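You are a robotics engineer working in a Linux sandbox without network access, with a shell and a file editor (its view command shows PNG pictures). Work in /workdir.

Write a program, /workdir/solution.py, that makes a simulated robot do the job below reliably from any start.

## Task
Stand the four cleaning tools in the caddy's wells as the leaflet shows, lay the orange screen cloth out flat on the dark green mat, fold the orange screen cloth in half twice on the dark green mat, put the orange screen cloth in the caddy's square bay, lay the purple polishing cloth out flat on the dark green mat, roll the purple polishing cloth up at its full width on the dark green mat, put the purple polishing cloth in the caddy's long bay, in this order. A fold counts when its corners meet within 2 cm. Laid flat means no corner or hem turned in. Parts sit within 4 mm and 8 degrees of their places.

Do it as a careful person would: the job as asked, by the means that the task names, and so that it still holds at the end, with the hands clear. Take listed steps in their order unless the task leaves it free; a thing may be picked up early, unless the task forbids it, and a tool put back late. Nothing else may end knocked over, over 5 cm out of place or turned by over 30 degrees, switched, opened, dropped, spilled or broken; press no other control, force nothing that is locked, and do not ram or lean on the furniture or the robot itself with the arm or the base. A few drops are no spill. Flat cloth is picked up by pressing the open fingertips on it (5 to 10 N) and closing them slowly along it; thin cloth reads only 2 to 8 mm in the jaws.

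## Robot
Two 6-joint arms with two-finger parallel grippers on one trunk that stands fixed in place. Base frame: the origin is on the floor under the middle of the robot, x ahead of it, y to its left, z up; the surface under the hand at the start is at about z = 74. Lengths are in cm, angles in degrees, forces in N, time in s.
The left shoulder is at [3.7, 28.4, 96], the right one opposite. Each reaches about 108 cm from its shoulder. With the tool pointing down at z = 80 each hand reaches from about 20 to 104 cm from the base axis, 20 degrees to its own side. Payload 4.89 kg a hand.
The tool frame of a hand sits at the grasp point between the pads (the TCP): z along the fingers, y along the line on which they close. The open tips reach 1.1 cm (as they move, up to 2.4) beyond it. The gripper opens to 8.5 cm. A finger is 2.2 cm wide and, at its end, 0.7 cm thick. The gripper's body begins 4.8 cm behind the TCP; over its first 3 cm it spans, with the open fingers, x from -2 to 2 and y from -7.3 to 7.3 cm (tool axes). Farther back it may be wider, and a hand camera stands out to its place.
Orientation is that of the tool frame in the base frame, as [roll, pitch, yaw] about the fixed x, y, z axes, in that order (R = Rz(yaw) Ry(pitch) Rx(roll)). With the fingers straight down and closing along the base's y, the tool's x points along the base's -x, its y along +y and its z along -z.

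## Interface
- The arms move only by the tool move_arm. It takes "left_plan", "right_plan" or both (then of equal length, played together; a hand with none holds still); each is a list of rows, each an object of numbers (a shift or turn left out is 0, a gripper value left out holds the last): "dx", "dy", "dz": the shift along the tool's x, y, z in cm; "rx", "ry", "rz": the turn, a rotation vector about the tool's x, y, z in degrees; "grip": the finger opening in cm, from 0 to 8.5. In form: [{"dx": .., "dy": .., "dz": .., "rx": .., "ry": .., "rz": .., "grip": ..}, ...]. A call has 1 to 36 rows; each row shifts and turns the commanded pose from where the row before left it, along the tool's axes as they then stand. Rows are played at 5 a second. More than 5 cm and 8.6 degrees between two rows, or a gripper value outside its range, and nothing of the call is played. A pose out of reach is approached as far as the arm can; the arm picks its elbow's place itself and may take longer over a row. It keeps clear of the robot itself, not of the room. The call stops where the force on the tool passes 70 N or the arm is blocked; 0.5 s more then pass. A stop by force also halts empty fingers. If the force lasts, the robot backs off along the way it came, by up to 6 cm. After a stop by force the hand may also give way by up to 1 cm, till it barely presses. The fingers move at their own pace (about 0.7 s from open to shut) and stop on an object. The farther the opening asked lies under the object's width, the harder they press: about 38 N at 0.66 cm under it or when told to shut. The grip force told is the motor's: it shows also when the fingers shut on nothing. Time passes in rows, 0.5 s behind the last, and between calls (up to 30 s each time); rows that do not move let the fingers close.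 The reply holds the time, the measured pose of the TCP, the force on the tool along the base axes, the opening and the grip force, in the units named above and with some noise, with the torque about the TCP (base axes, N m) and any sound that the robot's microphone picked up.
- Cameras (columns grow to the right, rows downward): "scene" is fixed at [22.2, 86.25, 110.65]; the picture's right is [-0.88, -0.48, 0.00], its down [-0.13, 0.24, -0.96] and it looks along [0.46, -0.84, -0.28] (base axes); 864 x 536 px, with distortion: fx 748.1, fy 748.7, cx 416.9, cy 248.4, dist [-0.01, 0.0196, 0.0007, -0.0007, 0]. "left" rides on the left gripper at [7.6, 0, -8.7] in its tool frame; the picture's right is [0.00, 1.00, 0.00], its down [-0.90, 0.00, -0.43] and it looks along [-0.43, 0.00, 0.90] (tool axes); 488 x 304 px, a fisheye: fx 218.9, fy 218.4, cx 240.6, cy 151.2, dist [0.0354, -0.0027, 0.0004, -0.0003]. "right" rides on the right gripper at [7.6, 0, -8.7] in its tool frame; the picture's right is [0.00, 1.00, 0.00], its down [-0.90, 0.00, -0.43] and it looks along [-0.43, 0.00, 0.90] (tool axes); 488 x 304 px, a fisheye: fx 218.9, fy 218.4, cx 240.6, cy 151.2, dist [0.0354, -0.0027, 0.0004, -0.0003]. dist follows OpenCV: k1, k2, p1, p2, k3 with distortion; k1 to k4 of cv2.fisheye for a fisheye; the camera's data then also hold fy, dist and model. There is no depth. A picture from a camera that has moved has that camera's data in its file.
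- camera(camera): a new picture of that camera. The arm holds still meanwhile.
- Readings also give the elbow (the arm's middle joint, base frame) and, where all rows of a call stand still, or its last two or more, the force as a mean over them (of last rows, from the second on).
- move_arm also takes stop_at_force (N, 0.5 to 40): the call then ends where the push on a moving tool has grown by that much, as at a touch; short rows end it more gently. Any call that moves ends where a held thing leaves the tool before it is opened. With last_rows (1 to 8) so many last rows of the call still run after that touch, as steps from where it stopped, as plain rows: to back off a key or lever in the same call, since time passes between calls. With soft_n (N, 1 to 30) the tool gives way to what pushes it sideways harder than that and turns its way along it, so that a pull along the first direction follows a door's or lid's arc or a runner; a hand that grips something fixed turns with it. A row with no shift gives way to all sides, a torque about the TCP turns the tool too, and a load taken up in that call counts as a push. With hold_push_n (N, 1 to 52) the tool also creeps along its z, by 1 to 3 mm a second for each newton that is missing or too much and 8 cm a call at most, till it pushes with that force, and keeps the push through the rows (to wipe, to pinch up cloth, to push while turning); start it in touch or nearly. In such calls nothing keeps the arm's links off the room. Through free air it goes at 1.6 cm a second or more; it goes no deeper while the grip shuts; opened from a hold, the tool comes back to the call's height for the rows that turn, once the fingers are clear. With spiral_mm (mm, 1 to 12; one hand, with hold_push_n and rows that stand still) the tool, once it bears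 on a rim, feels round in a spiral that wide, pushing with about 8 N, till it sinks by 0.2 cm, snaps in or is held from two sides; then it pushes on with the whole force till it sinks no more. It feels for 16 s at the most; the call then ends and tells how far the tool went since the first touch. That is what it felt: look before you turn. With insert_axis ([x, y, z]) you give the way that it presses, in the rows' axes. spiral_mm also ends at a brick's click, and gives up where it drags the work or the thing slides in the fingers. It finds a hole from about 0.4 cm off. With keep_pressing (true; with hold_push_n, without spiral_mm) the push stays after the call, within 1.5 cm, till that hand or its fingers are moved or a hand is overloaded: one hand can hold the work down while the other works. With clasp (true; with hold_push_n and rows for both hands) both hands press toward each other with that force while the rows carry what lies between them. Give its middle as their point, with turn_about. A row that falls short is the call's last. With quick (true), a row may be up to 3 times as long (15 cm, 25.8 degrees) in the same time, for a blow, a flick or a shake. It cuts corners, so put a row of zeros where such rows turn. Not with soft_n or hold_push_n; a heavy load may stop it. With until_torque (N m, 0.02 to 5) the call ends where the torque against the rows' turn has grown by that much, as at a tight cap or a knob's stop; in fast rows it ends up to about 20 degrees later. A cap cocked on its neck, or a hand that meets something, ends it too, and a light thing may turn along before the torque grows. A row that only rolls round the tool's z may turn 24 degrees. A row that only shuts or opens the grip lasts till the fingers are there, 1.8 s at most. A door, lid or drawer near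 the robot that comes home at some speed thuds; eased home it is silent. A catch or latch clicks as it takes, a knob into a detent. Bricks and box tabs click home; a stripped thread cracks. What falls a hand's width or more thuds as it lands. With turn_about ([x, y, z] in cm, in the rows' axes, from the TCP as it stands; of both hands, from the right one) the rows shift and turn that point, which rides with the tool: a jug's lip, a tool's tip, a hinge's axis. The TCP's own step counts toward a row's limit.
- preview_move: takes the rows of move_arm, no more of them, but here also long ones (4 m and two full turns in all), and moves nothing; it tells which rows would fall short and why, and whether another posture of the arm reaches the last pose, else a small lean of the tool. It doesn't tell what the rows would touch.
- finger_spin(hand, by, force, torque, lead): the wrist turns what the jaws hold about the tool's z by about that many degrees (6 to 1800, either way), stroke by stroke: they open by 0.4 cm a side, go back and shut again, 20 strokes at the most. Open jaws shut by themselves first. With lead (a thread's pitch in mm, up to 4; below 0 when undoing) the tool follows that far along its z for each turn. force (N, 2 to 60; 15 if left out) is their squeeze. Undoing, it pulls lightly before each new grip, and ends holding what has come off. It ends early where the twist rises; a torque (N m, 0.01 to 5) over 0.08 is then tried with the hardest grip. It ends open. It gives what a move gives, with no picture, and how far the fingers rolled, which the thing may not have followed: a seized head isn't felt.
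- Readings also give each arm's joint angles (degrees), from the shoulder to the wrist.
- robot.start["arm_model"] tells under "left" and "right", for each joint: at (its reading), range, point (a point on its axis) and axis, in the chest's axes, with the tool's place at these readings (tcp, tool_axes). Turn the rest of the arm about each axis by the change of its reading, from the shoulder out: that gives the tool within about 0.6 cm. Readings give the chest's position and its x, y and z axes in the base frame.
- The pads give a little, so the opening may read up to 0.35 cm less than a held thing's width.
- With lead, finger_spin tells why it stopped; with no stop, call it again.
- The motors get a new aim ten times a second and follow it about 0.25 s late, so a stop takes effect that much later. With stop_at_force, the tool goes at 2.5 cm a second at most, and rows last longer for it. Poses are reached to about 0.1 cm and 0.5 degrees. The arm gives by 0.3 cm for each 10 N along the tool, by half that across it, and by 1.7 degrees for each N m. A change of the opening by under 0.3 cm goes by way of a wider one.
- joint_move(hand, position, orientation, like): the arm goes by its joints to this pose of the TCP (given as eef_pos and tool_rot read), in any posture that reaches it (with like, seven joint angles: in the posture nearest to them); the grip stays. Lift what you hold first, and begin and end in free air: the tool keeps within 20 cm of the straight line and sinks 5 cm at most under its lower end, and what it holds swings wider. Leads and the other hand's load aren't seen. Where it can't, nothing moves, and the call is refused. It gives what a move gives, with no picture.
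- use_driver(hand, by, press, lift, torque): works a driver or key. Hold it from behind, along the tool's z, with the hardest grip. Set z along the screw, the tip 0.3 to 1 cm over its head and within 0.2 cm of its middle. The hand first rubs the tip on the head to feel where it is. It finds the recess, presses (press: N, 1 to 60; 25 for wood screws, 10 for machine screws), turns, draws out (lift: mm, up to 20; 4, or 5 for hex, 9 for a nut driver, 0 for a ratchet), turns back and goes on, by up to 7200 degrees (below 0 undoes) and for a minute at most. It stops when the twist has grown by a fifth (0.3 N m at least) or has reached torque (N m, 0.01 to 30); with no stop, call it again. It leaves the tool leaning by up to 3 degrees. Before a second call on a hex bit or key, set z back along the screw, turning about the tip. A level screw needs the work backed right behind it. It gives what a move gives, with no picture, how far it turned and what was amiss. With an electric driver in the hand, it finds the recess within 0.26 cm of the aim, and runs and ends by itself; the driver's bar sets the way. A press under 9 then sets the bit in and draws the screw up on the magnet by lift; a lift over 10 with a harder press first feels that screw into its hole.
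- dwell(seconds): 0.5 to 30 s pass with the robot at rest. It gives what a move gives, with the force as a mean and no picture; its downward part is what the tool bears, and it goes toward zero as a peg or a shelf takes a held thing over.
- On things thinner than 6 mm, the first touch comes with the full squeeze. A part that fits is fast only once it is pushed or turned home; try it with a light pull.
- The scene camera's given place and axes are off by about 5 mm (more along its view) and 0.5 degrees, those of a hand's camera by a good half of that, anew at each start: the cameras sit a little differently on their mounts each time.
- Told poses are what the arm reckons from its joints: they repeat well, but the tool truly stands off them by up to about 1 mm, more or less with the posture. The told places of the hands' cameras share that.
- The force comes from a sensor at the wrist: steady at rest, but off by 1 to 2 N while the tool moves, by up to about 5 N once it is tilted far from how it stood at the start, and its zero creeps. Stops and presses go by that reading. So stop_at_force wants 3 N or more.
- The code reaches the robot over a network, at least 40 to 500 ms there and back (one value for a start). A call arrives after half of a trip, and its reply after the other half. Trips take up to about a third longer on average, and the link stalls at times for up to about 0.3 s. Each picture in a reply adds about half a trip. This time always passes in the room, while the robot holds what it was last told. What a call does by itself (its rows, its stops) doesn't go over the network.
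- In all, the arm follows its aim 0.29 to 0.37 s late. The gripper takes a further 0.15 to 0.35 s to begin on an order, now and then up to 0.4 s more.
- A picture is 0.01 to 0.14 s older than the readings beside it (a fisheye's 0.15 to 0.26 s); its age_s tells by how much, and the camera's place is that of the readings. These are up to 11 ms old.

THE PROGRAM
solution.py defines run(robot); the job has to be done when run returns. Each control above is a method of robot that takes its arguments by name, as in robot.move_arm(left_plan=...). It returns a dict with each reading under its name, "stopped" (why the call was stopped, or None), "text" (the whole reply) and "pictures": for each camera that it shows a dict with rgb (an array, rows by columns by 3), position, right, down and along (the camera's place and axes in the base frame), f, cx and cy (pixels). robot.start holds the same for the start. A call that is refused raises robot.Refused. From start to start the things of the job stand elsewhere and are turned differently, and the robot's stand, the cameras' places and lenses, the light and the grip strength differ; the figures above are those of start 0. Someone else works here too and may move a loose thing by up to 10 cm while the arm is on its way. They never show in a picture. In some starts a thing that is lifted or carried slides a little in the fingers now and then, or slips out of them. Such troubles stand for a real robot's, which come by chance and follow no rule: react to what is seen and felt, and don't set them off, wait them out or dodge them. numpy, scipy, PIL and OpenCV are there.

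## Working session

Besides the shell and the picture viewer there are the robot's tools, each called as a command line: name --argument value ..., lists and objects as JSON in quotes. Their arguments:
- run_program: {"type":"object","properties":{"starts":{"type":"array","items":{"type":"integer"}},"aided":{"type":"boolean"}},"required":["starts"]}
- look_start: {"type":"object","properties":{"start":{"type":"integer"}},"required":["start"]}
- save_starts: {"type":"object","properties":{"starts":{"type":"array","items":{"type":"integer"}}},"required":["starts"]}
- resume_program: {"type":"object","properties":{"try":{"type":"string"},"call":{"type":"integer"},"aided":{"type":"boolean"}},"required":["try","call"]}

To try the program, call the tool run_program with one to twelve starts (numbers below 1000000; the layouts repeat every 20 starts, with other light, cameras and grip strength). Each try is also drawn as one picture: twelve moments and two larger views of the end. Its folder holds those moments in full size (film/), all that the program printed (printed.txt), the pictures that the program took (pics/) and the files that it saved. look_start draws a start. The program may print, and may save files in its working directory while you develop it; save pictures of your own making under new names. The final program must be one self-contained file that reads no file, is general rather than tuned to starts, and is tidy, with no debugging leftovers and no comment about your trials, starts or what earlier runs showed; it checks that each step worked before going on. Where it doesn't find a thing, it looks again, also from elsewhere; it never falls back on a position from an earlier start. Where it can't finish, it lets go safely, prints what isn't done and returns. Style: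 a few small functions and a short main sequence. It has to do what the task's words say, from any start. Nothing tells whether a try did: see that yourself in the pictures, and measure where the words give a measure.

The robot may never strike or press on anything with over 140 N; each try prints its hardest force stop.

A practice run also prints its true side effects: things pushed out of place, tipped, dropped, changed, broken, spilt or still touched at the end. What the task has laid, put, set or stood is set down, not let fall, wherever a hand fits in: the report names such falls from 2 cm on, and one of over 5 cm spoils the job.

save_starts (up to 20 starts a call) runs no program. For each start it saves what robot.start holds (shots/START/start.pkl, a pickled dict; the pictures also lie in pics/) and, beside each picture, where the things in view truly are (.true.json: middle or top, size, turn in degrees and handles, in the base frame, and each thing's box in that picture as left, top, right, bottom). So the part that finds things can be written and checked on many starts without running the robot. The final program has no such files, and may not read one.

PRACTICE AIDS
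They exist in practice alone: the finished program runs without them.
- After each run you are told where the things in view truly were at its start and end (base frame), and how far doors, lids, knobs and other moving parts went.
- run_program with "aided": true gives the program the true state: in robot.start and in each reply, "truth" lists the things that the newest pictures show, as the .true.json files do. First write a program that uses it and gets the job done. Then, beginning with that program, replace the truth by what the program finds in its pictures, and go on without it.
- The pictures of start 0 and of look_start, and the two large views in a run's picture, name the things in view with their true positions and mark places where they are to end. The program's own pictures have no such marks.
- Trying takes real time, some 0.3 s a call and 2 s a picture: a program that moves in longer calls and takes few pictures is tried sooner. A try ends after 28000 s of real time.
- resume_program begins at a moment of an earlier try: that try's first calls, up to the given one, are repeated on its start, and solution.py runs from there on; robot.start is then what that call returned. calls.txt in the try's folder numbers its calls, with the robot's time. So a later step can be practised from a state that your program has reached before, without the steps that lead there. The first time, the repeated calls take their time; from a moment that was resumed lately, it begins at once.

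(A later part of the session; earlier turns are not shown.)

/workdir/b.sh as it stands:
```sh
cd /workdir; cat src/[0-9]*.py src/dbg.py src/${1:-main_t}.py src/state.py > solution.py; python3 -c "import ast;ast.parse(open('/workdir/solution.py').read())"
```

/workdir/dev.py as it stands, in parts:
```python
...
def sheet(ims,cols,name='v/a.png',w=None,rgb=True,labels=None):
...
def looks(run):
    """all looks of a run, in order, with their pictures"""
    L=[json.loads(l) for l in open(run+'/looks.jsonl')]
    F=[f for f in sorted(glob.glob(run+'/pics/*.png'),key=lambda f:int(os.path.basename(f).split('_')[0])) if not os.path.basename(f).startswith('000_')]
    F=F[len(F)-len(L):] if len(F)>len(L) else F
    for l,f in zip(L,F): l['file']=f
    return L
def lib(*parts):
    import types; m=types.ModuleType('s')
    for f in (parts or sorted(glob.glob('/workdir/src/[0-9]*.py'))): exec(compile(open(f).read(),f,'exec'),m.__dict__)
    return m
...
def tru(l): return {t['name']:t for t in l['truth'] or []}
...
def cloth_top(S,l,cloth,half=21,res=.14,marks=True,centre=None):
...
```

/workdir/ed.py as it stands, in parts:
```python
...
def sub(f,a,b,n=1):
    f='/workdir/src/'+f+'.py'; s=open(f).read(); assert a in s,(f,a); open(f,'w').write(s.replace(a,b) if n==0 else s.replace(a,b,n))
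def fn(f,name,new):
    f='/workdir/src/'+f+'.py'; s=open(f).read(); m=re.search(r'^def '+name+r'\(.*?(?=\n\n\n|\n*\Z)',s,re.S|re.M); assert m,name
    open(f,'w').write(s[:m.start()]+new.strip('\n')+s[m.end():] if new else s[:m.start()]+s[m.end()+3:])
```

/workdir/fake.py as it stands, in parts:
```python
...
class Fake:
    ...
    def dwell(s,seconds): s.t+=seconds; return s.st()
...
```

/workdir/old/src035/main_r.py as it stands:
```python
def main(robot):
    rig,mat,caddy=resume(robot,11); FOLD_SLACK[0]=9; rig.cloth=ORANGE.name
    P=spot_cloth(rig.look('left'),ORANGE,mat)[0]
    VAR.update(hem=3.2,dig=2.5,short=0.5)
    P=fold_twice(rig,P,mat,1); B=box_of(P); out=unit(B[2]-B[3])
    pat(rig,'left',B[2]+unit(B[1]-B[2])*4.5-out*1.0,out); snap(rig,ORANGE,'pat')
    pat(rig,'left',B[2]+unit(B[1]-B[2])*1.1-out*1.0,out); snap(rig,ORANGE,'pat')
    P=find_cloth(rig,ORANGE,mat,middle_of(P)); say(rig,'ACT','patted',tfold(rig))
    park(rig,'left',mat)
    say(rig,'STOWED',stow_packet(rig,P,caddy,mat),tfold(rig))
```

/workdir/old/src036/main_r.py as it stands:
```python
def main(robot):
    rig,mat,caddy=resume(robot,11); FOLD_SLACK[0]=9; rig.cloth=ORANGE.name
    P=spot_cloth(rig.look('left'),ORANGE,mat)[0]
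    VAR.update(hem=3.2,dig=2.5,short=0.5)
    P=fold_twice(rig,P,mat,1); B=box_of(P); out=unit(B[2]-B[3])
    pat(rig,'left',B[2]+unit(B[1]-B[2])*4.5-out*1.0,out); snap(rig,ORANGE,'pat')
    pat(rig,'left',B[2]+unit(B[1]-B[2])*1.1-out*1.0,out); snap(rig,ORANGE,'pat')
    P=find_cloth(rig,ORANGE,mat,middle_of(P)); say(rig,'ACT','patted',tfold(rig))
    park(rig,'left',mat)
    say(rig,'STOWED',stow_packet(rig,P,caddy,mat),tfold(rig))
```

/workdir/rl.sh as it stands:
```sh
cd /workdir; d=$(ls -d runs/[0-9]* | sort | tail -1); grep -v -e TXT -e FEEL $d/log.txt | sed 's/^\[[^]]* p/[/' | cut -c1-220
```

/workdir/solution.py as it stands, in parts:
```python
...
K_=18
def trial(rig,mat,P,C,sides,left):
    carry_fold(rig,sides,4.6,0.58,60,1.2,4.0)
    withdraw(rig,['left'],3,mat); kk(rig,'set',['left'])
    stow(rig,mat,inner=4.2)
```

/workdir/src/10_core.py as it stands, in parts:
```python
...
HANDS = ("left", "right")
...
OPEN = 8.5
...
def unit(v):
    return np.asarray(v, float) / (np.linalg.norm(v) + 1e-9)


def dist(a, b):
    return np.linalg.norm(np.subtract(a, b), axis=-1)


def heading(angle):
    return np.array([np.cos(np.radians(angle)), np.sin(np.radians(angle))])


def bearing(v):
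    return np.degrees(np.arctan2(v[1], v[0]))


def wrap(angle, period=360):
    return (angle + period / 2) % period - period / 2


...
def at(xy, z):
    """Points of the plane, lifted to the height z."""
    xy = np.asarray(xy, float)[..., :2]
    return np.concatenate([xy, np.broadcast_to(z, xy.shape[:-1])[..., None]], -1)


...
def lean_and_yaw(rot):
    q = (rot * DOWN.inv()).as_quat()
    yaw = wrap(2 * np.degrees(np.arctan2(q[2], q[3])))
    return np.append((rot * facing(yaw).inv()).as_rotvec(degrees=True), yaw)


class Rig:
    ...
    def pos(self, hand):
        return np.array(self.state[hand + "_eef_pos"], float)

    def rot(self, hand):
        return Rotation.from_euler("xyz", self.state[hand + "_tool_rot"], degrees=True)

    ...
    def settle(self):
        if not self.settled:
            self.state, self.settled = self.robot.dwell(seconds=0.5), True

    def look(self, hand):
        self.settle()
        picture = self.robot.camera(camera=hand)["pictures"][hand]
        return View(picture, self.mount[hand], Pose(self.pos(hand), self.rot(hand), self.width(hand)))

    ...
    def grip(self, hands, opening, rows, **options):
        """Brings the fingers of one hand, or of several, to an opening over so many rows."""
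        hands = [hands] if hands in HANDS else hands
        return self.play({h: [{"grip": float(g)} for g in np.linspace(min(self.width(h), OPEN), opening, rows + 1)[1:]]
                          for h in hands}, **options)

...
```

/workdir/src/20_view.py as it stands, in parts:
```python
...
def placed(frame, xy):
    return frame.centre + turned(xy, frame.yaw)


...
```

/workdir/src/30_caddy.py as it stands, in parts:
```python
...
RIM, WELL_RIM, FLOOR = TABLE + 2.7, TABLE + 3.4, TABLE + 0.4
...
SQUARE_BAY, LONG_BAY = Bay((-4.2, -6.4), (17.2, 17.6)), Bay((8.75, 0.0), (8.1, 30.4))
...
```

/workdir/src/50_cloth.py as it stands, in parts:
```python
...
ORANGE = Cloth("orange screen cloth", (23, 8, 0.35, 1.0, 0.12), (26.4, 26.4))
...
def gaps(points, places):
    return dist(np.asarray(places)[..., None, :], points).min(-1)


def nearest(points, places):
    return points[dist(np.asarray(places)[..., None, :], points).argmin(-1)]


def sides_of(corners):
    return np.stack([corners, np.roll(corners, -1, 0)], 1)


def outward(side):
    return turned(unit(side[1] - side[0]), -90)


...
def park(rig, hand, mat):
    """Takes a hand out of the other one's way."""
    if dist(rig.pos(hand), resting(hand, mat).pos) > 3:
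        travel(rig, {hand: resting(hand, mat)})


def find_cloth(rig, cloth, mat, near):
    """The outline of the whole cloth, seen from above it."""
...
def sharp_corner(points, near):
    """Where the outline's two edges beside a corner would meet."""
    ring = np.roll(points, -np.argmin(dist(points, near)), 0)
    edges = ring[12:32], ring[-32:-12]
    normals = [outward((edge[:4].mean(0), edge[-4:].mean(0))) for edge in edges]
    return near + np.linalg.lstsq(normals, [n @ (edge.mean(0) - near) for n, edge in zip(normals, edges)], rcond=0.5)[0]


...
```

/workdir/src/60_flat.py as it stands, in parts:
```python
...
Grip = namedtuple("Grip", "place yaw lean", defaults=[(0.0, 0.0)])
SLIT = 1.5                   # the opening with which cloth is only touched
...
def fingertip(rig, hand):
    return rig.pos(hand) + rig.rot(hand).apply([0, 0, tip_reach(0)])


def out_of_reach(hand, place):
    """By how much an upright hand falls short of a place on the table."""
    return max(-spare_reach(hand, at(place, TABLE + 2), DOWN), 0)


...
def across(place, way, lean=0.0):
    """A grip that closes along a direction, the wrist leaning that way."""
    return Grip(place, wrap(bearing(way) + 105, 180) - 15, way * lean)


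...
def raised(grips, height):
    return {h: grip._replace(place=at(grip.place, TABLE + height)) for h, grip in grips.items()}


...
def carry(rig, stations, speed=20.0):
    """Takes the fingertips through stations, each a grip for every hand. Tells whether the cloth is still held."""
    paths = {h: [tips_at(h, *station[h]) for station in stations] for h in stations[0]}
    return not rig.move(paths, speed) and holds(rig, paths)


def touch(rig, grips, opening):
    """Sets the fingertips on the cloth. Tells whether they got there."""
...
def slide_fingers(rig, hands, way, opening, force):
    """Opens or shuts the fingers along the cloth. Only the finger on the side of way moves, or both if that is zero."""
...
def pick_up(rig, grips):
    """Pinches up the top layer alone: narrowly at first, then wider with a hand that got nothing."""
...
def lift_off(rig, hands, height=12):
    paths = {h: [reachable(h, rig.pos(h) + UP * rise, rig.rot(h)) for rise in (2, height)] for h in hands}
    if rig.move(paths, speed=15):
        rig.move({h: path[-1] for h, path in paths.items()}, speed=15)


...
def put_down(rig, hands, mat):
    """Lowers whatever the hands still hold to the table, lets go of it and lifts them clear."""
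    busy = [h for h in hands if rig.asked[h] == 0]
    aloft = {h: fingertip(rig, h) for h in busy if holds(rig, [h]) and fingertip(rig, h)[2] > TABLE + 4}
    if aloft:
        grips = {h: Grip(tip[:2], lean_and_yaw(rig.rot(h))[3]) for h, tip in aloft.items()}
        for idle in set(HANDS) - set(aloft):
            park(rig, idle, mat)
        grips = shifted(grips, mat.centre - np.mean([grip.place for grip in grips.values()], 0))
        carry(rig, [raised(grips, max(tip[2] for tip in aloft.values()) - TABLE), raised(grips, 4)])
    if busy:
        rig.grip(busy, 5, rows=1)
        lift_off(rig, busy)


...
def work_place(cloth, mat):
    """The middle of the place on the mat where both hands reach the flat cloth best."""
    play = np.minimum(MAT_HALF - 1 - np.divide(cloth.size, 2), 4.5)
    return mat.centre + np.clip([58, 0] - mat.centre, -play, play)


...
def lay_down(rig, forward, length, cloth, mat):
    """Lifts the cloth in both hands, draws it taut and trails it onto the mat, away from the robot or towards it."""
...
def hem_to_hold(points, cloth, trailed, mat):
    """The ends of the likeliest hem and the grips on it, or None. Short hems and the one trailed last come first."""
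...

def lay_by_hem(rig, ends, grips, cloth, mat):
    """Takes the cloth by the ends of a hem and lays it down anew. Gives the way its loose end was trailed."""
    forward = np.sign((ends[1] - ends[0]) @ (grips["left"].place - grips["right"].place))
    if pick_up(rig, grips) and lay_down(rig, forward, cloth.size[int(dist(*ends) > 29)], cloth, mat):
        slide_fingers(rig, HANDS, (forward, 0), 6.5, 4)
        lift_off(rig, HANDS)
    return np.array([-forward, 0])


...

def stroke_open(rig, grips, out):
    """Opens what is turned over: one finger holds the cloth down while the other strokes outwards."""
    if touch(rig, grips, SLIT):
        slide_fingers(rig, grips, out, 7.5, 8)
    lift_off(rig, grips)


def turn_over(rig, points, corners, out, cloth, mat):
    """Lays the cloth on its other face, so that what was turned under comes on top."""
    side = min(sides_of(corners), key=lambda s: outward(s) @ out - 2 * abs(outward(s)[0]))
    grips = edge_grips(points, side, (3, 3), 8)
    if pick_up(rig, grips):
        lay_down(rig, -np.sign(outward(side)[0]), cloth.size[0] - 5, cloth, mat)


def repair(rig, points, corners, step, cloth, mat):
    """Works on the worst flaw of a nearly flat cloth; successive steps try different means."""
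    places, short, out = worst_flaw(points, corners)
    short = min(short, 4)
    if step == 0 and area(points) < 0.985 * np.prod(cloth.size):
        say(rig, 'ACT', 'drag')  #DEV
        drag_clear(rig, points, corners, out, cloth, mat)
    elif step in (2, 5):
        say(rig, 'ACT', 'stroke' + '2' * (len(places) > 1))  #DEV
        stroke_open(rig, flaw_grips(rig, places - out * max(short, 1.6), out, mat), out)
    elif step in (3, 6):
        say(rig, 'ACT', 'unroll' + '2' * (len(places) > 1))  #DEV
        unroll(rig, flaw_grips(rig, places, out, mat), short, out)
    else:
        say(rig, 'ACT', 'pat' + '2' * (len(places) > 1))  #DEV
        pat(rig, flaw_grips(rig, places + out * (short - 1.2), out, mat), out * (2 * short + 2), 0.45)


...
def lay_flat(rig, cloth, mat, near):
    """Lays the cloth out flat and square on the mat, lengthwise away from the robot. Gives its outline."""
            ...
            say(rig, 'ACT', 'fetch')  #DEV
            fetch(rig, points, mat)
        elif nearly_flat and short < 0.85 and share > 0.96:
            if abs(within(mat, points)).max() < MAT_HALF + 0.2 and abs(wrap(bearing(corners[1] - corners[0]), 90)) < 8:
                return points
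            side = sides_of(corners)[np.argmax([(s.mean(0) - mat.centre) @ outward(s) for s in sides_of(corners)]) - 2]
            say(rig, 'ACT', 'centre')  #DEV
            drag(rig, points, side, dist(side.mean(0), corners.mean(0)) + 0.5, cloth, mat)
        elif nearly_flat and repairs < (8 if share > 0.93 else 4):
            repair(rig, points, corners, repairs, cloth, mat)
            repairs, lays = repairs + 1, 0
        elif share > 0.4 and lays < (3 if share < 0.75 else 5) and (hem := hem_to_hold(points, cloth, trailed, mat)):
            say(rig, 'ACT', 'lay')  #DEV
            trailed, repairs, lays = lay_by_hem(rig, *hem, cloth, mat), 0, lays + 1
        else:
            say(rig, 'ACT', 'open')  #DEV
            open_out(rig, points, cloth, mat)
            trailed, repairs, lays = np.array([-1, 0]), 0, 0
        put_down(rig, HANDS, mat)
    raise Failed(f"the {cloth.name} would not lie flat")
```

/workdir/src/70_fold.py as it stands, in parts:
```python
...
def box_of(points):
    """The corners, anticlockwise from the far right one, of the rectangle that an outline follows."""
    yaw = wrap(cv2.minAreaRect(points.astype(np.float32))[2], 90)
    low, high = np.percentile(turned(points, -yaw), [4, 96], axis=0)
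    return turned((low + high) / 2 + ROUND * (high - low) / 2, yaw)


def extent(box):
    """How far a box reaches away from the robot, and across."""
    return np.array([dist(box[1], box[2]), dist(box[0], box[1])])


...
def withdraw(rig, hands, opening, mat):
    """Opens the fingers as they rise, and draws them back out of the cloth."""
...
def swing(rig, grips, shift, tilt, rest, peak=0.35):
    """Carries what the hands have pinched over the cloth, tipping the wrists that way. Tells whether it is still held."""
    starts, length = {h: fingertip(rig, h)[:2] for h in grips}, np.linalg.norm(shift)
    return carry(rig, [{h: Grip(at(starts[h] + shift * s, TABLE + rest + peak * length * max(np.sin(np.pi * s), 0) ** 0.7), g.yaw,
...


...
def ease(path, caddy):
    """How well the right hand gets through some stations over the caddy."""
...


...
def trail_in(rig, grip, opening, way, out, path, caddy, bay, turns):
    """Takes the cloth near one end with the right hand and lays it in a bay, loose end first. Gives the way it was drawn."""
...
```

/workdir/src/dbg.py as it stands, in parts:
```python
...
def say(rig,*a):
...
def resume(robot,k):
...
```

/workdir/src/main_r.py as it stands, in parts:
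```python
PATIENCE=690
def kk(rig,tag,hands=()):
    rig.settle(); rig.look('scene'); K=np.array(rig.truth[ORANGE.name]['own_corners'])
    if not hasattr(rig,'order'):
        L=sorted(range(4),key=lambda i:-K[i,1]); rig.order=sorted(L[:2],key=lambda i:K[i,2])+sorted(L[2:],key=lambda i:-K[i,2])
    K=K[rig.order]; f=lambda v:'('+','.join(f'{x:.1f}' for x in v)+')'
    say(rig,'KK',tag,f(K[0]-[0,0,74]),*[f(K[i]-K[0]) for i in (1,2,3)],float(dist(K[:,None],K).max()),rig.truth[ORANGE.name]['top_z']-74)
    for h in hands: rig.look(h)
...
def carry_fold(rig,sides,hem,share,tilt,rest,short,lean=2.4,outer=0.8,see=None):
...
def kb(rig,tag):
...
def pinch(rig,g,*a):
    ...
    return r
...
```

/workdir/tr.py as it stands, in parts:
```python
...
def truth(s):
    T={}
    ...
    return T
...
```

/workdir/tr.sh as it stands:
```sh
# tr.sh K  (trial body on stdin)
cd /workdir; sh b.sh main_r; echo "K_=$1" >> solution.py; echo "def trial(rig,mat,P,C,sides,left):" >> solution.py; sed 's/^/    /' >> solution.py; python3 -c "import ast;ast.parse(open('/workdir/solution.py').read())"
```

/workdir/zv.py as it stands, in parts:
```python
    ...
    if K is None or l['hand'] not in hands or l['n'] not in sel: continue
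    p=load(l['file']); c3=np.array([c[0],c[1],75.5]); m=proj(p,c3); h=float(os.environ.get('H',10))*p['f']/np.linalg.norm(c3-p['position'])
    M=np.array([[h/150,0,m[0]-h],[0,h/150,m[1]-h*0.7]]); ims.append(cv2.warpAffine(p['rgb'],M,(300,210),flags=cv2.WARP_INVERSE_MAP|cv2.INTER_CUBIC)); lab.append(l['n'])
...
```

View /workdir/v/a.png

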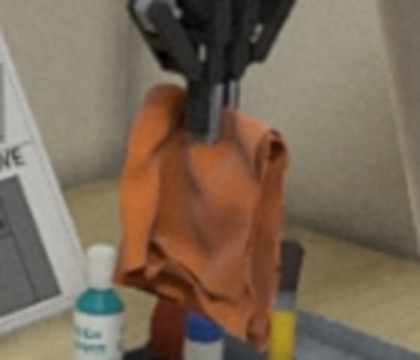

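```bash
cd /workdir && cat >> src/main_r.py <<'E'
def stow5(rig,mat,opening,shift=0.0,force=4):
    P=find_cloth(rig,ORANGE,mat,rig.pos('left')[:2]-[0,6]); box=box_of(P); say(rig,'box',extent(box),gaps(P,box)); park(rig,'left',mat); caddy=rig.caddy
    d=unit(box[0]-box[2]); mid=placed(caddy,SQUARE_BAY.middle); yaw=bearing(d)
    goal=max((Grip(mid+heading(y)*shift,y) for y in wrap(caddy.yaw+45+np.arange(4)*90)),key=lambda g:ease([g._replace(place=at(g.place,FLOOR))],caddy))
    g={'right':Grip(box.mean(0)+d*shift,yaw)}; rig.ahead=heading(goal.yaw-45)
    pinch(rig,g,opening)
    carry(rig,[raised(g,10)],speed=8); kk(rig,'up',['right'])
    carry(rig,[raised(g,22),raised({'right':goal},22),raised({'right':goal},7)],speed=12); carry(rig,[raised({'right':goal},1.0)],speed=5); kb(rig,'landed')
    slide_fingers(rig,['right'],(0,0),opening,force); lift_off(rig,['right']); kb(rig,'set'); rig.look('scene')
E
sh tr.sh 18 <<'E'
carry_fold(rig,sides,4.6,0.58,60,1.2,4.0)
withdraw(rig,['left'],3,mat); kk(rig,'set',['left'])
stow5(rig,mat,7)
E
```

```text
(no output)
```

resume_program --try "036_start18" --call 207 --aided true

```text
start 18: the program ran to its end; ended at 487 s after 43 calls; force stops 0; side effects: none; picture: runs/043_start18/film.png
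truly, at the start (base frame, cm): cleaning caddy middle [72.4, -34.1, 75.7], turned -95.0 degrees; swab tube middle [77.5, -6.0, 78.2], turned -124.0 degrees; screen cleaner bottle middle [65.3, -13.0, 80.2], turned 72.0 degrees; keyboard brush middle [70.7, -16.0, 80.0], turned -90.0 degrees; air blower middle [92.1, -14.9, 80.3], turned 2.0 degrees; orange screen cloth middle [67.4, 43.4, 76.1], its own corners [[70.4, 44.3, 74.1], [72.1, 36.3, 74.1], [69.4, 31.6, 76.4], [56.5, 50.1, 74.2]], 33% lying open; dark green mat top [74.8, 7.0, 74.0], turned -90.0 degrees; caddy's square bay top [66.4, -29.3, 74.4], turned -95.0 degrees; purple polishing cloth middle [90.8, 45.7, 75.9], its own corners [[86.8, 42.5, 74.1], [91.2, 36.1, 76.7], [98.4, 41.6, 74.1], [89.6, 49.5, 80.1]], 30% lying open; caddy's long bay top [71.6, -42.8, 74.4], turned -95.0 degrees
truly, at the end (base frame, cm): cleaning caddy middle [72.3, -33.9, 75.7], turned -94.0 degrees; swab tube middle [78.1, -28.0, 78.6], turned -121.0 degrees; screen cleaner bottle middle [85.4, -25.0, 80.6], turned 76.0 degrees; keyboard brush middle [77.5, -36.3, 80.4], turned -90.0 degrees; air blower middle [84.2, -32.7, 80.7], turned 12.0 degrees; orange screen cloth middle [67.4, -29.4, 75.6], its own corners [[61.4, -32.9, 74.5], [61.9, -34.3, 74.5], [59.5, -34.4, 74.5], [61.2, -33.3, 76.1]], 21% lying open; dark green mat top [74.8, 7.0, 74.0], turned -90.0 degrees; caddy's square bay top [66.2, -29.2, 74.4], turned -94.0 degrees; purple polishing cloth middle [90.8, 45.7, 75.9], its own corners [[86.8, 42.5, 74.1], [91.2, 36.1, 76.7], [98.4, 41.6, 74.1], [89.6, 49.5, 80.1]], 30% lying open; caddy's long bay top [71.6, -42.6, 74.4], turned -94.0 degrees; leaflet middle [109.9, -20.9, 87.3], turned -88.0 degrees
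```

```bash
cd /workdir && sh rl.sh | tail -n +5; python3 zv.py - scene,left,right "range(9,30)"
```

```text
[8] KK set (70.5,15.9,0.4) (-0.3,-0.9,0.0) (0.3,0.3,1.0) (0.3,-2.2,0.8) 2.51 2.9
[10] box [13.49, 13.86] [0.41, 0.63, 0.54, 0.49]
[10] pinched [0.4] [0.31]
[11] KK spinch (70.5,15.9,0.4) (-0.3,-1.0,-0.1) (0.7,0.0,2.5) (3.8,-2.9,3.8) 6.11 4.7
[13] KK up (71.4,14.5,3.8) (1.1,0.1,0.4) (-0.8,1.1,7.0) (1.6,-1.7,8.6) 8.91 13.8
[15] KB landed (-4.5,4.7,0.1) (-0.7,0.0,0.1) (-0.7,2.2,3.4) (1.6,-1.1,4.8) 5.35 5.2
[16] KB set (-4.3,4.6,0.1) (-1.4,-0.6,0.0) (-1.6,1.8,0.0) (-0.4,0.2,1.6) 2.58 3.9
```

View /workdir/v/a.png

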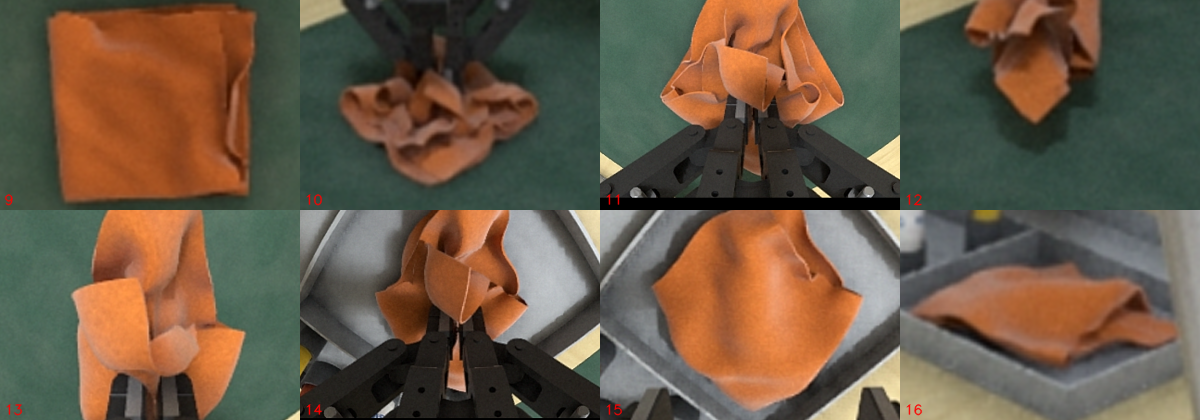

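```bash
cd /workdir && cat >> src/main_r.py <<'E'
def stow2(rig,mat,inner,outer=-0.8):
    P=find_cloth(rig,ORANGE,mat,rig.pos('left')[:2]-[0,6]); box=box_of(P); say(rig,'box',extent(box),gaps(P,box)); park(rig,'left',mat); caddy=rig.caddy
    out=unit(box[0]-box[2]); hang=19-inner
    path=[(-17,29,0),(-17,hang+0.8,0)]+[(-11+x*(hang-3.5),2.3+z*(hang-3.5),0) for x,z in ((0,1),(0.55,0.8),(0.93,0.42))]+[(hang-12.5,3.5,0),(hang-9.8,2,0),(hang-9.3,0.8,0)]
    rig.ahead=trail_in(rig,across(box[0]-out*(outer+inner)/2,out,17/(inner-outer)),inner-outer,out,out,path,caddy,SQUARE_BAY,(45,135))
    kb(rig,'landed'); rig.look('scene'); withdraw(rig,['right'],3,mat); kb(rig,'set'); rig.look('scene')
E
sed -i "s/^    rig.settle(); rig.look('scene')$/    rig.settle(); kk(rig,tag) if tag=='over' else rig.look('scene')/" src/main_r.py
sed -i 's/c3=np.array(\[c\[0\],c\[1\],75.5\])/c3=np.array([c[0],c[1],max(c[2],75.5)])/' zv.py
sh tr.sh 18 <<'E'
carry_fold(rig,sides,4.6,0.54,60,1.2,3.6)
withdraw(rig,['left'],3,mat); kk(rig,'set',['left'])
stow2(rig,mat,5)
E
```

```text
(no output)
```

resume_program --try "036_start18" --call 207 --aided true

```text
start 18: the program ran to its end; ended at 485 s after 42 calls; force stops 0; side effects: none; picture: runs/044_start18/film.png
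truly, at the start (base frame, cm): cleaning caddy middle [72.4, -34.1, 75.7], turned -95.0 degrees; swab tube middle [77.5, -6.0, 78.2], turned -124.0 degrees; screen cleaner bottle middle [65.3, -13.0, 80.2], turned 72.0 degrees; keyboard brush middle [70.7, -16.0, 80.0], turned -90.0 degrees; air blower middle [92.1, -14.9, 80.3], turned 2.0 degrees; orange screen cloth middle [67.4, 43.4, 76.1], its own corners [[70.4, 44.3, 74.1], [72.1, 36.3, 74.1], [69.4, 31.6, 76.4], [56.5, 50.1, 74.2]], 33% lying open; dark green mat top [74.8, 7.0, 74.0], turned -90.0 degrees; caddy's square bay top [66.4, -29.3, 74.4], turned -95.0 degrees; purple polishing cloth middle [90.8, 45.7, 75.9], its own corners [[86.8, 42.5, 74.1], [91.2, 36.1, 76.7], [98.4, 41.6, 74.1], [89.6, 49.5, 80.1]], 30% lying open; caddy's long bay top [71.6, -42.8, 74.4], turned -95.0 degrees
truly, at the end (base frame, cm): cleaning caddy middle [72.3, -33.9, 75.7], turned -94.0 degrees; swab tube middle [78.1, -28.0, 78.6], turned -121.0 degrees; screen cleaner bottle middle [85.4, -25.0, 80.6], turned 76.0 degrees; keyboard brush middle [77.5, -36.3, 80.4], turned -90.0 degrees; air blower middle [84.2, -32.7, 80.7], turned 12.0 degrees; orange screen cloth middle [65.1, -28.6, 75.0], its own corners [[58.4, -23.1, 74.7], [58.6, -22.5, 75.0], [59.9, -21.4, 75.6], [59.1, -23.0, 75.4]], 25% lying open; dark green mat top [74.8, 7.0, 74.0], turned -90.0 degrees; caddy's square bay top [66.2, -29.2, 74.4], turned -94.0 degrees; purple polishing cloth middle [90.8, 45.7, 75.9], its own corners [[86.8, 42.5, 74.1], [91.2, 36.1, 76.7], [98.4, 41.6, 74.1], [89.6, 49.5, 80.1]], 30% lying open; caddy's long bay top [71.6, -42.6, 74.4], turned -94.0 degrees; leaflet middle [109.9, -20.9, 87.3], turned -88.0 degrees
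```

```bash
cd /workdir && sh rl.sh | tail -n +5; H=12 python3 zv.py - scene,left,right "range(9,30)"
```

```text
[8] KK set (70.5,15.8,0.4) (-0.2,-1.0,-0.1) (0.3,0.8,1.0) (0.0,-1.1,0.7) 2.17 2.7
[10] box [13.63, 14.17] [0.51, 0.98, 0.68, 0.41]
[10] pinched [0.33] [0.26]
[11] KK spinch (70.6,15.6,0.3) (-0.2,-1.0,0.0) (0.3,0.9,1.0) (0.0,-0.8,0.8) 2.2 2.8
[13] KK over (54.8,-19.9,14.3) (-0.2,0.3,0.2) (0.1,1.9,0.0) (-2.5,2.2,1.2) 3.54 30.6
[14] KB landed (-2.2,9.6,0.3) (0.5,0.3,0.3) (2.2,0.2,0.9) (0.6,-0.4,0.7) 2.37 2.5
[16] KB set (-2.2,9.6,0.3) (0.5,0.3,0.3) (2.2,0.3,0.9) (0.6,-0.4,0.7) 2.44 3.0
```

View /workdir/v/a.png

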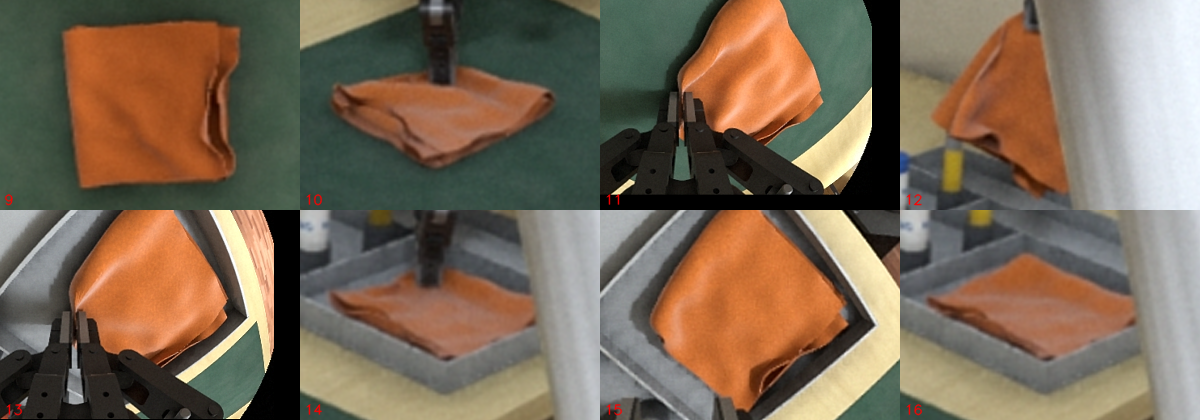

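```bash
cd /workdir && cp -r src old/src044 && cat ed.py && python3 - <<'E'
from ed import *
fn('60_flat','turn_over','')
fn('60_flat','lay_by_hem','''def lay_by_hem(rig, ends, grips, turn_over, cloth, mat):
    """Takes the cloth by the ends of a hem and lays it down anew. Gives the way its loose end was trailed."""
    forward = np.sign((ends[1] - ends[0]) @ (grips["left"].place - grips["right"].place)) * (-1 if turn_over else 1)
    if pick_up(rig, grips) and lay_down(rig, forward, cloth.size[int(dist(*ends) > 29)], cloth, mat):
        if turn_over:
            swing(rig, {h: grip_of(rig, h) for h in HANDS}, np.array([3 * forward, 0]), 55, 1.0)
            withdraw(rig, HANDS, 3, mat)
        else:
            slide_fingers(rig, HANDS, (forward, 0), 6.5, 4)
            lift_off(rig, HANDS)
    return np.array([-forward, 0])
''')
sub('60_flat','''def out_of_reach(''','''def grip_of(rig, hand):
    return Grip(fingertip(rig, hand)[:2], lean_and_yaw(rig.rot(hand))[3])


def out_of_reach(''')
sub('60_flat',"grips = {h: Grip(tip[:2], lean_and_yaw(rig.rot(h))[3]) for h, tip in aloft.items()}","grips = {h: grip_of(rig, h) for h in aloft}")
sub('60_flat',"lay_by_hem(rig, *hem, cloth, mat)","lay_by_hem(rig, *hem, nearly_flat, cloth, mat)")
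sub('60_flat',"say(rig, 'ACT', 'lay')","say(rig, 'ACT', 'flip' if nearly_flat else 'lay')")
E
cat >> src/main_r.py <<'E'
def main(robot):
    rig,mat,rig.caddy=resume(robot,K_); rig.cloth=ORANGE.name
    P=find_cloth(rig,ORANGE,mat,work_place(ORANGE,mat)); C=np.array([sharp_corner(P,c) for c in box_of(P)]); sides=sides_of(C); kk(rig,'f1')
    try: trial(rig,mat,P,C,sides,outward(sides[1]))
    except Failed as e: say(rig,e)
E
sed -n 229p runs/036_start14/calls.txt
sh tr.sh 14 <<'E'
global PATIENCE; PATIENCE=rig.state['clock']+230
lay_by_hem(rig,*hem_to_hold(P,ORANGE,np.array([-3,0]),mat),True,ORANGE,mat)
lay_flat(rig,ORANGE,mat,work_place(ORANGE,mat)); say(rig,'FLAT')
E
```

```text
import re
def sub(f,a,b,n=1):
    f='/workdir/src/'+f+'.py'; s=open(f).read(); assert a in s,(f,a); open(f,'w').write(s.replace(a,b) if n==0 else s.replace(a,b,n))
def fn(f,name,new):
    f='/workdir/src/'+f+'.py'; s=open(f).read(); m=re.search(r'^def '+name+r'\(.*?(?=\n\n\n|\n*\Z)',s,re.S|re.M); assert m,name
    open(f,'w').write(s[:m.start()]+new.strip('\n')+s[m.end():] if new else s[:m.start()]+s[m.end()+3:])
229 498.4 s camera
```

resume_program --try "036_start14" --call 229 --aided true

```text
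start 14: the program ran to its end; ended at 745 s after 94 calls; force stops 0; side effects: none; picture: runs/045_start14/film.png
truly, at the start (base frame, cm): cleaning caddy middle [67.0, -48.9, 75.7], turned -104.0 degrees; swab tube middle [68.1, -14.6, 78.2], turned 92.0 degrees; screen cleaner bottle middle [67.0, -21.9, 80.2], turned -141.0 degrees; keyboard brush middle [62.9, -28.6, 80.0], turned -86.0 degrees; air blower middle [76.1, -8.4, 80.3], turned 62.0 degrees; orange screen cloth middle [55.5, 25.9, 76.1], its own corners [[57.5, 25.9, 74.1], [54.5, 17.5, 74.1], [55.7, 18.1, 74.3], [48.9, 35.0, 74.1]], 19% lying open; dark green mat top [64.8, -3.0, 74.0], turned -90.0 degrees; caddy's square bay top [61.8, -43.3, 74.4], turned -104.0 degrees; purple polishing cloth middle [83.0, 26.4, 75.9], its own corners [[76.5, 25.1, 74.1], [76.6, 17.5, 76.4], [88.2, 18.6, 74.3], [93.1, 37.1, 74.1]], 32% lying open; caddy's long bay top [64.9, -57.4, 74.4], turned -104.0 degrees; leaflet middle [98.4, -33.0, 87.3], turned -94.0 degrees
truly, at the end (base frame, cm): cleaning caddy middle [67.0, -48.9, 75.7], turned -104.0 degrees; swab tube middle [73.7, -44.1, 78.6], turned 52.0 degrees; screen cleaner bottle middle [81.4, -42.0, 80.6], turned -152.0 degrees; keyboard brush middle [71.7, -52.2, 80.4], turned -86.0 degrees; air blower middle [78.9, -49.7, 80.7], turned 72.0 degrees; orange screen cloth middle [66.6, -0.1, 74.2], its own corners [[53.3, -13.4, 74.6], [54.2, 12.7, 74.1], [80.1, 13.1, 74.1], [77.5, -10.7, 74.1]], 96% lying open; dark green mat top [64.8, -3.0, 74.0], turned -90.0 degrees; caddy's square bay top [61.8, -43.3, 74.4], turned -104.0 degrees; purple polishing cloth middle [83.0, 26.3, 75.8], its own corners [[76.5, 25.1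, 74.1], [77.1, 17.0, 76.4], [88.2, 18.6, 74.3], [93.1, 37.1, 74.1]], 33% lying open; caddy's long bay top [64.9, -57.4, 74.4], turned -104.0 degrees; leaflet middle [98.4, -33.0, 87.3], turned -94.0 degrees
```

```bash
cd /workdir && sh rl.sh; H=21 python3 zv.py - left "range(0,50)"
```

```text
[2] KK f1 (73.6,15.5,0.1) (-26.6,-1.0,0.0) (-26.0,-26.6,1.5) (-3.6,-24.1,0.0) 37.23 1.6
[2] pinched [0.24, 0.15] [0.17, 0.11]
[2] taut 22.25 23.49 [(-1.6, 0.24), (1.1, 0.15)]
[4] orange [4.2] 0.86 0 T [16.  25.  21.3 23.6] top 1.6 open 0.84
[4] ACT drag
[5] orange [4.5] 0.87 0 T [16.4 25.2 21.5 24.2] top 1.4 open 0.85
[5] ACT pat2
[7] orange [2.4] 0.91 0 T [19.8 25.3 21.6 24. ] top 2.4 open 0.89
[7] ACT stroke2
[9] orange [2.5] 0.91 0 T [20.3 25.3 21.5 24. ] top 2.3 open 0.89
[9] ACT unroll2
[11] orange [2.4] 0.9 0 T [20.2 25.2 21.5 24. ] top 2.0 open 0.89
[11] ACT flip
[11] pinched [0.29, 0.24] [0.27, 0.14]
[11] taut 22.89 23.12 [(-1.7, 0.29), (1.8, 0.2)]
[13] orange [6.9] 0.75 0 T [17.3 25.4 19.1 24.1] top 2.3 open 0.73
[13] ACT lay
[13] pinched [0.29, 0.2] [0.42, 0.66]
[13] taut 23.32 24.07 [(-1.8, 0.29), (0.9, 0.2)]
[15] orange [2.4] 0.94 0 T [24.2 25.4 24.1 23.9] top 2.2 open 0.91
[15] ACT drag
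[15] the orange screen cloth would not lie flat
```

View /workdir/v/a.png

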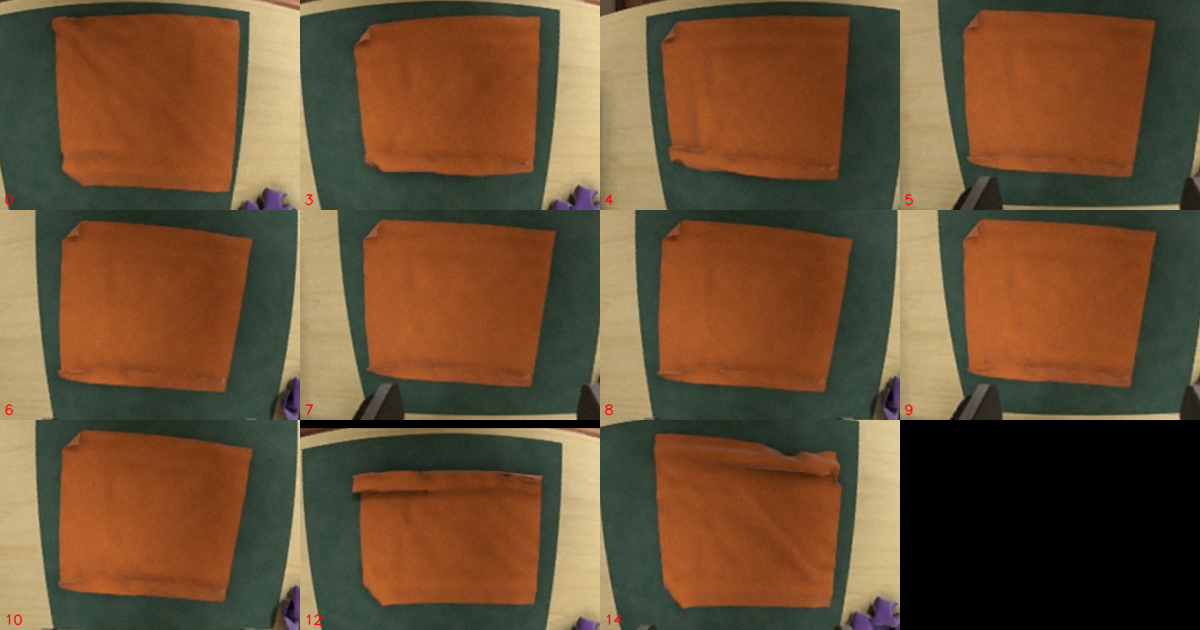

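```bash
cd /workdir && python3 - <<'E'
from dev import *
S=lib(); L=looks('runs/045_start14'); ims=[]
for n in (3,4,6,8,10):
    K=np.array(tru(L[n])[S.ORANGE.name]['own_corners']); print(n,(K-[0,0,74]).round(1).tolist())
    ims.append(cloth_top(S,L[n],S.ORANGE,16,.085))
sheet(ims,3)
E
grep -n "" runs/045_start14/calls.txt | sed -n 240,275p | cut -d: -f2 | tr '\n' ';'
```

```text
3 [[66.6, -12.0, 0.3], [68.3, 12.9, 0.3], [47.0, 13.0, 0.8], [50.7, -10.3, 1.6]]
4 [[65.8, -19.2, 1.3], [68.9, 5.8, 0.3], [47.4, 7.1, 0.8], [49.5, -17.0, 1.3]]
6 [[74.0, -19.4, 2.4], [75.8, 5.7, 0.3], [54.4, 8.5, 0.8], [54.6, -15.5, 1.3]]
8 [[74.7, -19.5, 2.3], [76.0, 5.7, 0.3], [54.7, 8.5, 0.8], [54.8, -15.5, 1.3]]
10 [[74.7, -19.5, 2.0], [76.1, 5.6, 0.3], [54.8, 8.5, 0.8], [54.9, -15.5, 1.3]]
240 527.7 s move_arm;241 531.4 s move_arm;242 533.5 s move_arm;243 535.2 s move_arm;244 540.6 s move_arm;245 545.9 s move_arm;246 547.1 s dwell;247 547.3 s camera;248 553.3 s move_arm;249 555.2 s move_arm;250 558.3 s move_arm;251 560.1 s move_arm;252 563.0 s move_arm;253 568.4 s move_arm;254 569.6 s dwell;255 569.8 s camera;256 573.8 s move_arm;257 577.4 s move_arm;258 578.7 s move_arm;259 580.6 s move_arm;260 584.3 s move_arm;261 588.1 s move_arm;262 589.3 s dwell;263 589.5 s camera;264 591.3 s move_arm;265 592.5 s dwell;266 592.6 s camera;267 597.1 s move_arm;268 598.9 s move_arm;269 604.6 s move_arm;270 606.5 s move_arm;271 610.1 s move_arm;272 614.0 s move_arm;273 615.2 s dwell;274 615.4 s camera;275 617.2 s move_arm;
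```

View /workdir/v/a.png

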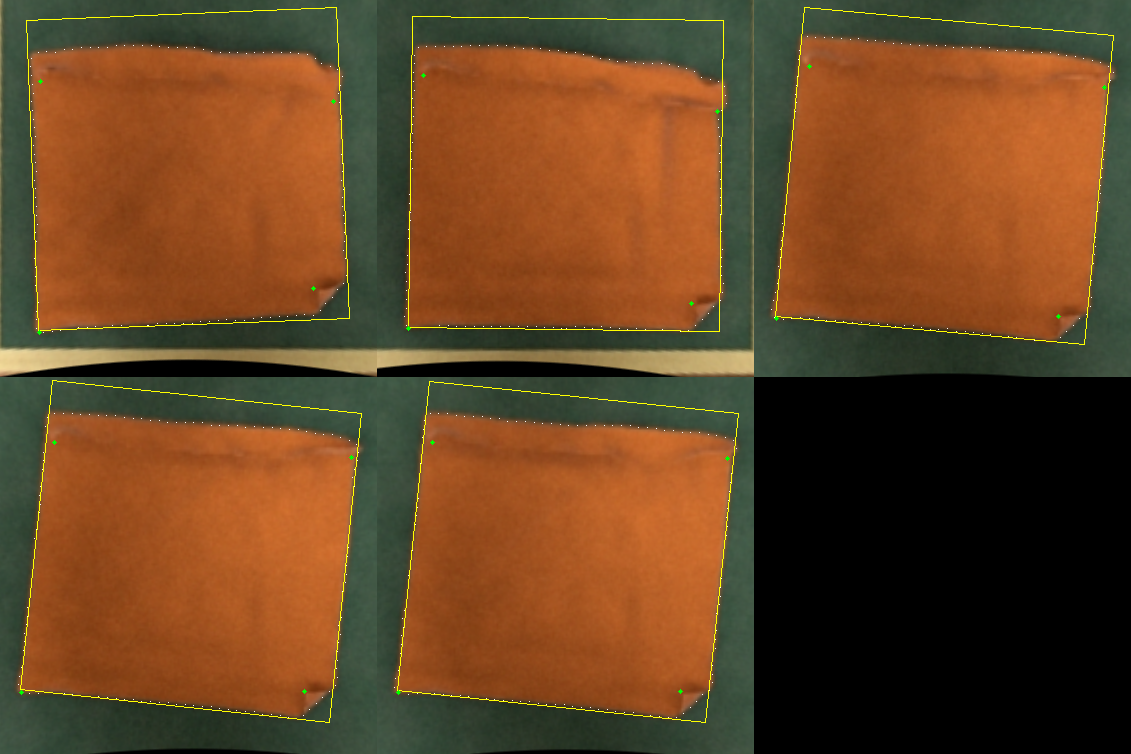

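```bash
cd /workdir && python3 - <<'E'
from ed import *
fn('60_flat','stroke_open','''def stroke_open(rig, grips, out):
    """Opens what is turned over: one finger holds the cloth down while the other strokes outwards."""
    if touch(rig, {h: grip._replace(lean=grip.lean - out * 1.5) for h, grip in grips.items()}, SLIT):
        slide_fingers(rig, grips, out, OPEN, 6)
    lift_off(rig, grips)
''')
sub('60_flat',"places - out * max(short, 1.6)","places - out * (np.clip(short, 1.5, 3.2) + 1.9)")
sub('60_flat',"step in (2, 5)","step in (1,2,3,4,5,6,7)")
sub('60_flat',"(8 if share > 0.93 else 4)","(8 if share > 0.9 else 4)")
E
sh tr.sh 14 <<'E'
global PATIENCE; PATIENCE=rig.state['clock']+170
lay_by_hem(rig,*hem_to_hold(P,ORANGE,np.array([-3,0]),mat),True,ORANGE,mat)
lay_flat(rig,ORANGE,mat,work_place(ORANGE,mat)); say(rig,'FLAT')
E
cat > tv.py <<'E'
from dev import *
import sys
S=lib(); run=sorted(glob.glob('runs/[0-9]*'))[-1]; L=[l for l in looks(run) if 'find_cloth' in l['by']]; C=S.PURPLE if 'P' in sys.argv else S.ORANGE
sheet([cloth_top(S,l,C,C.size[0]/2+3,C.size[0]/200) for l in L],5,labels=[l['n'] for l in L])
E
```

```text
(no output)
```

resume_program --try "036_start14" --call 229 --aided true

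```text
start 14: the program ran to its end; ended at 652 s after 54 calls; force stops 0; side effects: none; picture: runs/046_start14/film.png
truly, at the start (base frame, cm): cleaning caddy middle [67.0, -48.9, 75.7], turned -104.0 degrees; swab tube middle [68.1, -14.6, 78.2], turned 92.0 degrees; screen cleaner bottle middle [67.0, -21.9, 80.2], turned -141.0 degrees; keyboard brush middle [62.9, -28.6, 80.0], turned -86.0 degrees; air blower middle [76.1, -8.4, 80.3], turned 62.0 degrees; orange screen cloth middle [55.5, 25.9, 76.1], its own corners [[57.5, 25.9, 74.1], [54.5, 17.5, 74.1], [55.7, 18.1, 74.3], [48.9, 35.0, 74.1]], 19% lying open; dark green mat top [64.8, -3.0, 74.0], turned -90.0 degrees; caddy's square bay top [61.8, -43.3, 74.4], turned -104.0 degrees; purple polishing cloth middle [83.0, 26.4, 75.9], its own corners [[76.5, 25.1, 74.1], [76.6, 17.5, 76.4], [88.2, 18.6, 74.3], [93.1, 37.1, 74.1]], 32% lying open; caddy's long bay top [64.9, -57.4, 74.4], turned -104.0 degrees; leaflet middle [98.4, -33.0, 87.3], turned -94.0 degrees
truly, at the end (base frame, cm): cleaning caddy middle [67.0, -48.9, 75.7], turned -104.0 degrees; swab tube middle [73.7, -44.1, 78.6], turned 52.0 degrees; screen cleaner bottle middle [81.4, -42.0, 80.6], turned -152.0 degrees; keyboard brush middle [71.7, -52.2, 80.4], turned -86.0 degrees; air blower middle [78.9, -49.7, 80.7], turned 72.0 degrees; orange screen cloth middle [60.8, -6.3, 74.3], its own corners [[73.7, 6.5, 74.1], [48.6, 6.4, 76.2], [47.8, -19.4, 74.2], [72.2, -18.4, 76.0]], 94% lying open; dark green mat top [64.8, -3.0, 74.0], turned -90.0 degrees; caddy's square bay top [61.8, -43.3, 74.4], turned -104.0 degrees; purple polishing cloth middle [83.1, 26.3, 75.8], its own corners [[76.4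, 25.1, 74.1], [77.1, 17.0, 76.5], [88.2, 18.6, 74.3], [93.1, 37.1, 74.1]], 33% lying open; caddy's long bay top [64.9, -57.4, 74.4], turned -104.0 degrees
```

```bash
cd /workdir && sh rl.sh; python3 tv.py
```

```text
[2] KK f1 (73.6,15.5,0.1) (-26.6,-1.0,0.0) (-26.0,-26.6,1.5) (-3.6,-24.1,0.0) 37.23 1.6
[2] pinched [0.24, 0.29] [0.18, 0.29]
[2] taut 22.35 23.79 [(-1.0, 0.24), (1.5, 0.2)]
[4] orange [4.0] 0.85 0 T [15.8 25.9 20.9 23.7] top 1.8 open 0.82
[4] ACT lay
[4] pinched [0.35, 0.24] [0.35, 0.19]
[4] taut 19.55 20.05 [(-1.6, 0.35), (1.3, 0.24)]
[6] orange [3.3] 0.87 0 T [24.2 24.9 20.  22.2] top 2.4 open 0.85
[6] ACT drag
[7] orange [2.7] 0.91 0 T [23.9 25.7 21.  23. ] top 2.2 open 0.89
[7] ACT stroke2
[8] orange [2.0] 0.97 0 T [23.6 25.2 25.9 23. ] top 2.2 open 0.94
[8] ACT stroke
[9] orange [0.6] 0.97 0 T [25.  25.2 25.9 24.5] top 2.2 open 0.94
[9] FLAT
```

View /workdir/v/a.png

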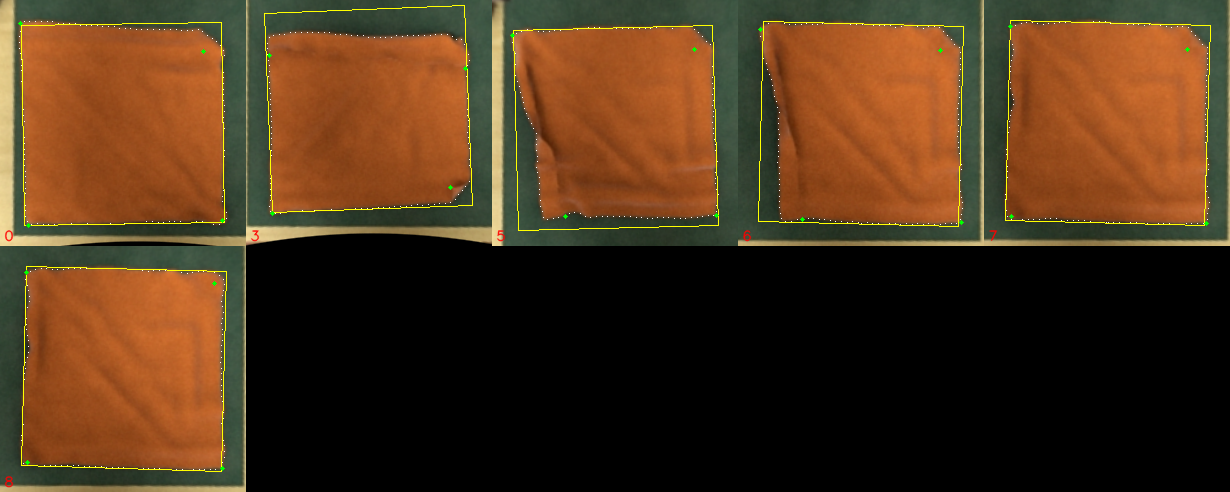

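```bash
cd /workdir && tail -1 runs/046_start14/calls.txt; sh tr.sh 14 <<'E'
def K(tag):
    rig.settle(); rig.look('scene'); K=np.array(rig.truth[ORANGE.name]['own_corners']); say(rig,tag,K[[1,3]]-[0,0,74],rig.truth[ORANGE.name]['lies_open']); return K
for i,secs in ((3,0.5),(3,25),(1,0.5),(1,0.5),(1,25)):
    c=nearest(C,K('k')[i,:2]); out=unit(c-C.mean(0)); g={'left':across(c-out*6.8,out,-1.5 if secs<1 else 0)}
    touch(rig,g,SLIT); slide_fingers(rig,g,out,6.7,6); rig.state=rig.robot.dwell(seconds=secs); K('held'); lift_off(rig,g,6); rig.look('left')
K('k'); rig.state=rig.robot.dwell(seconds=20); K('later')
E
```

```text
283 652.3 s camera
```

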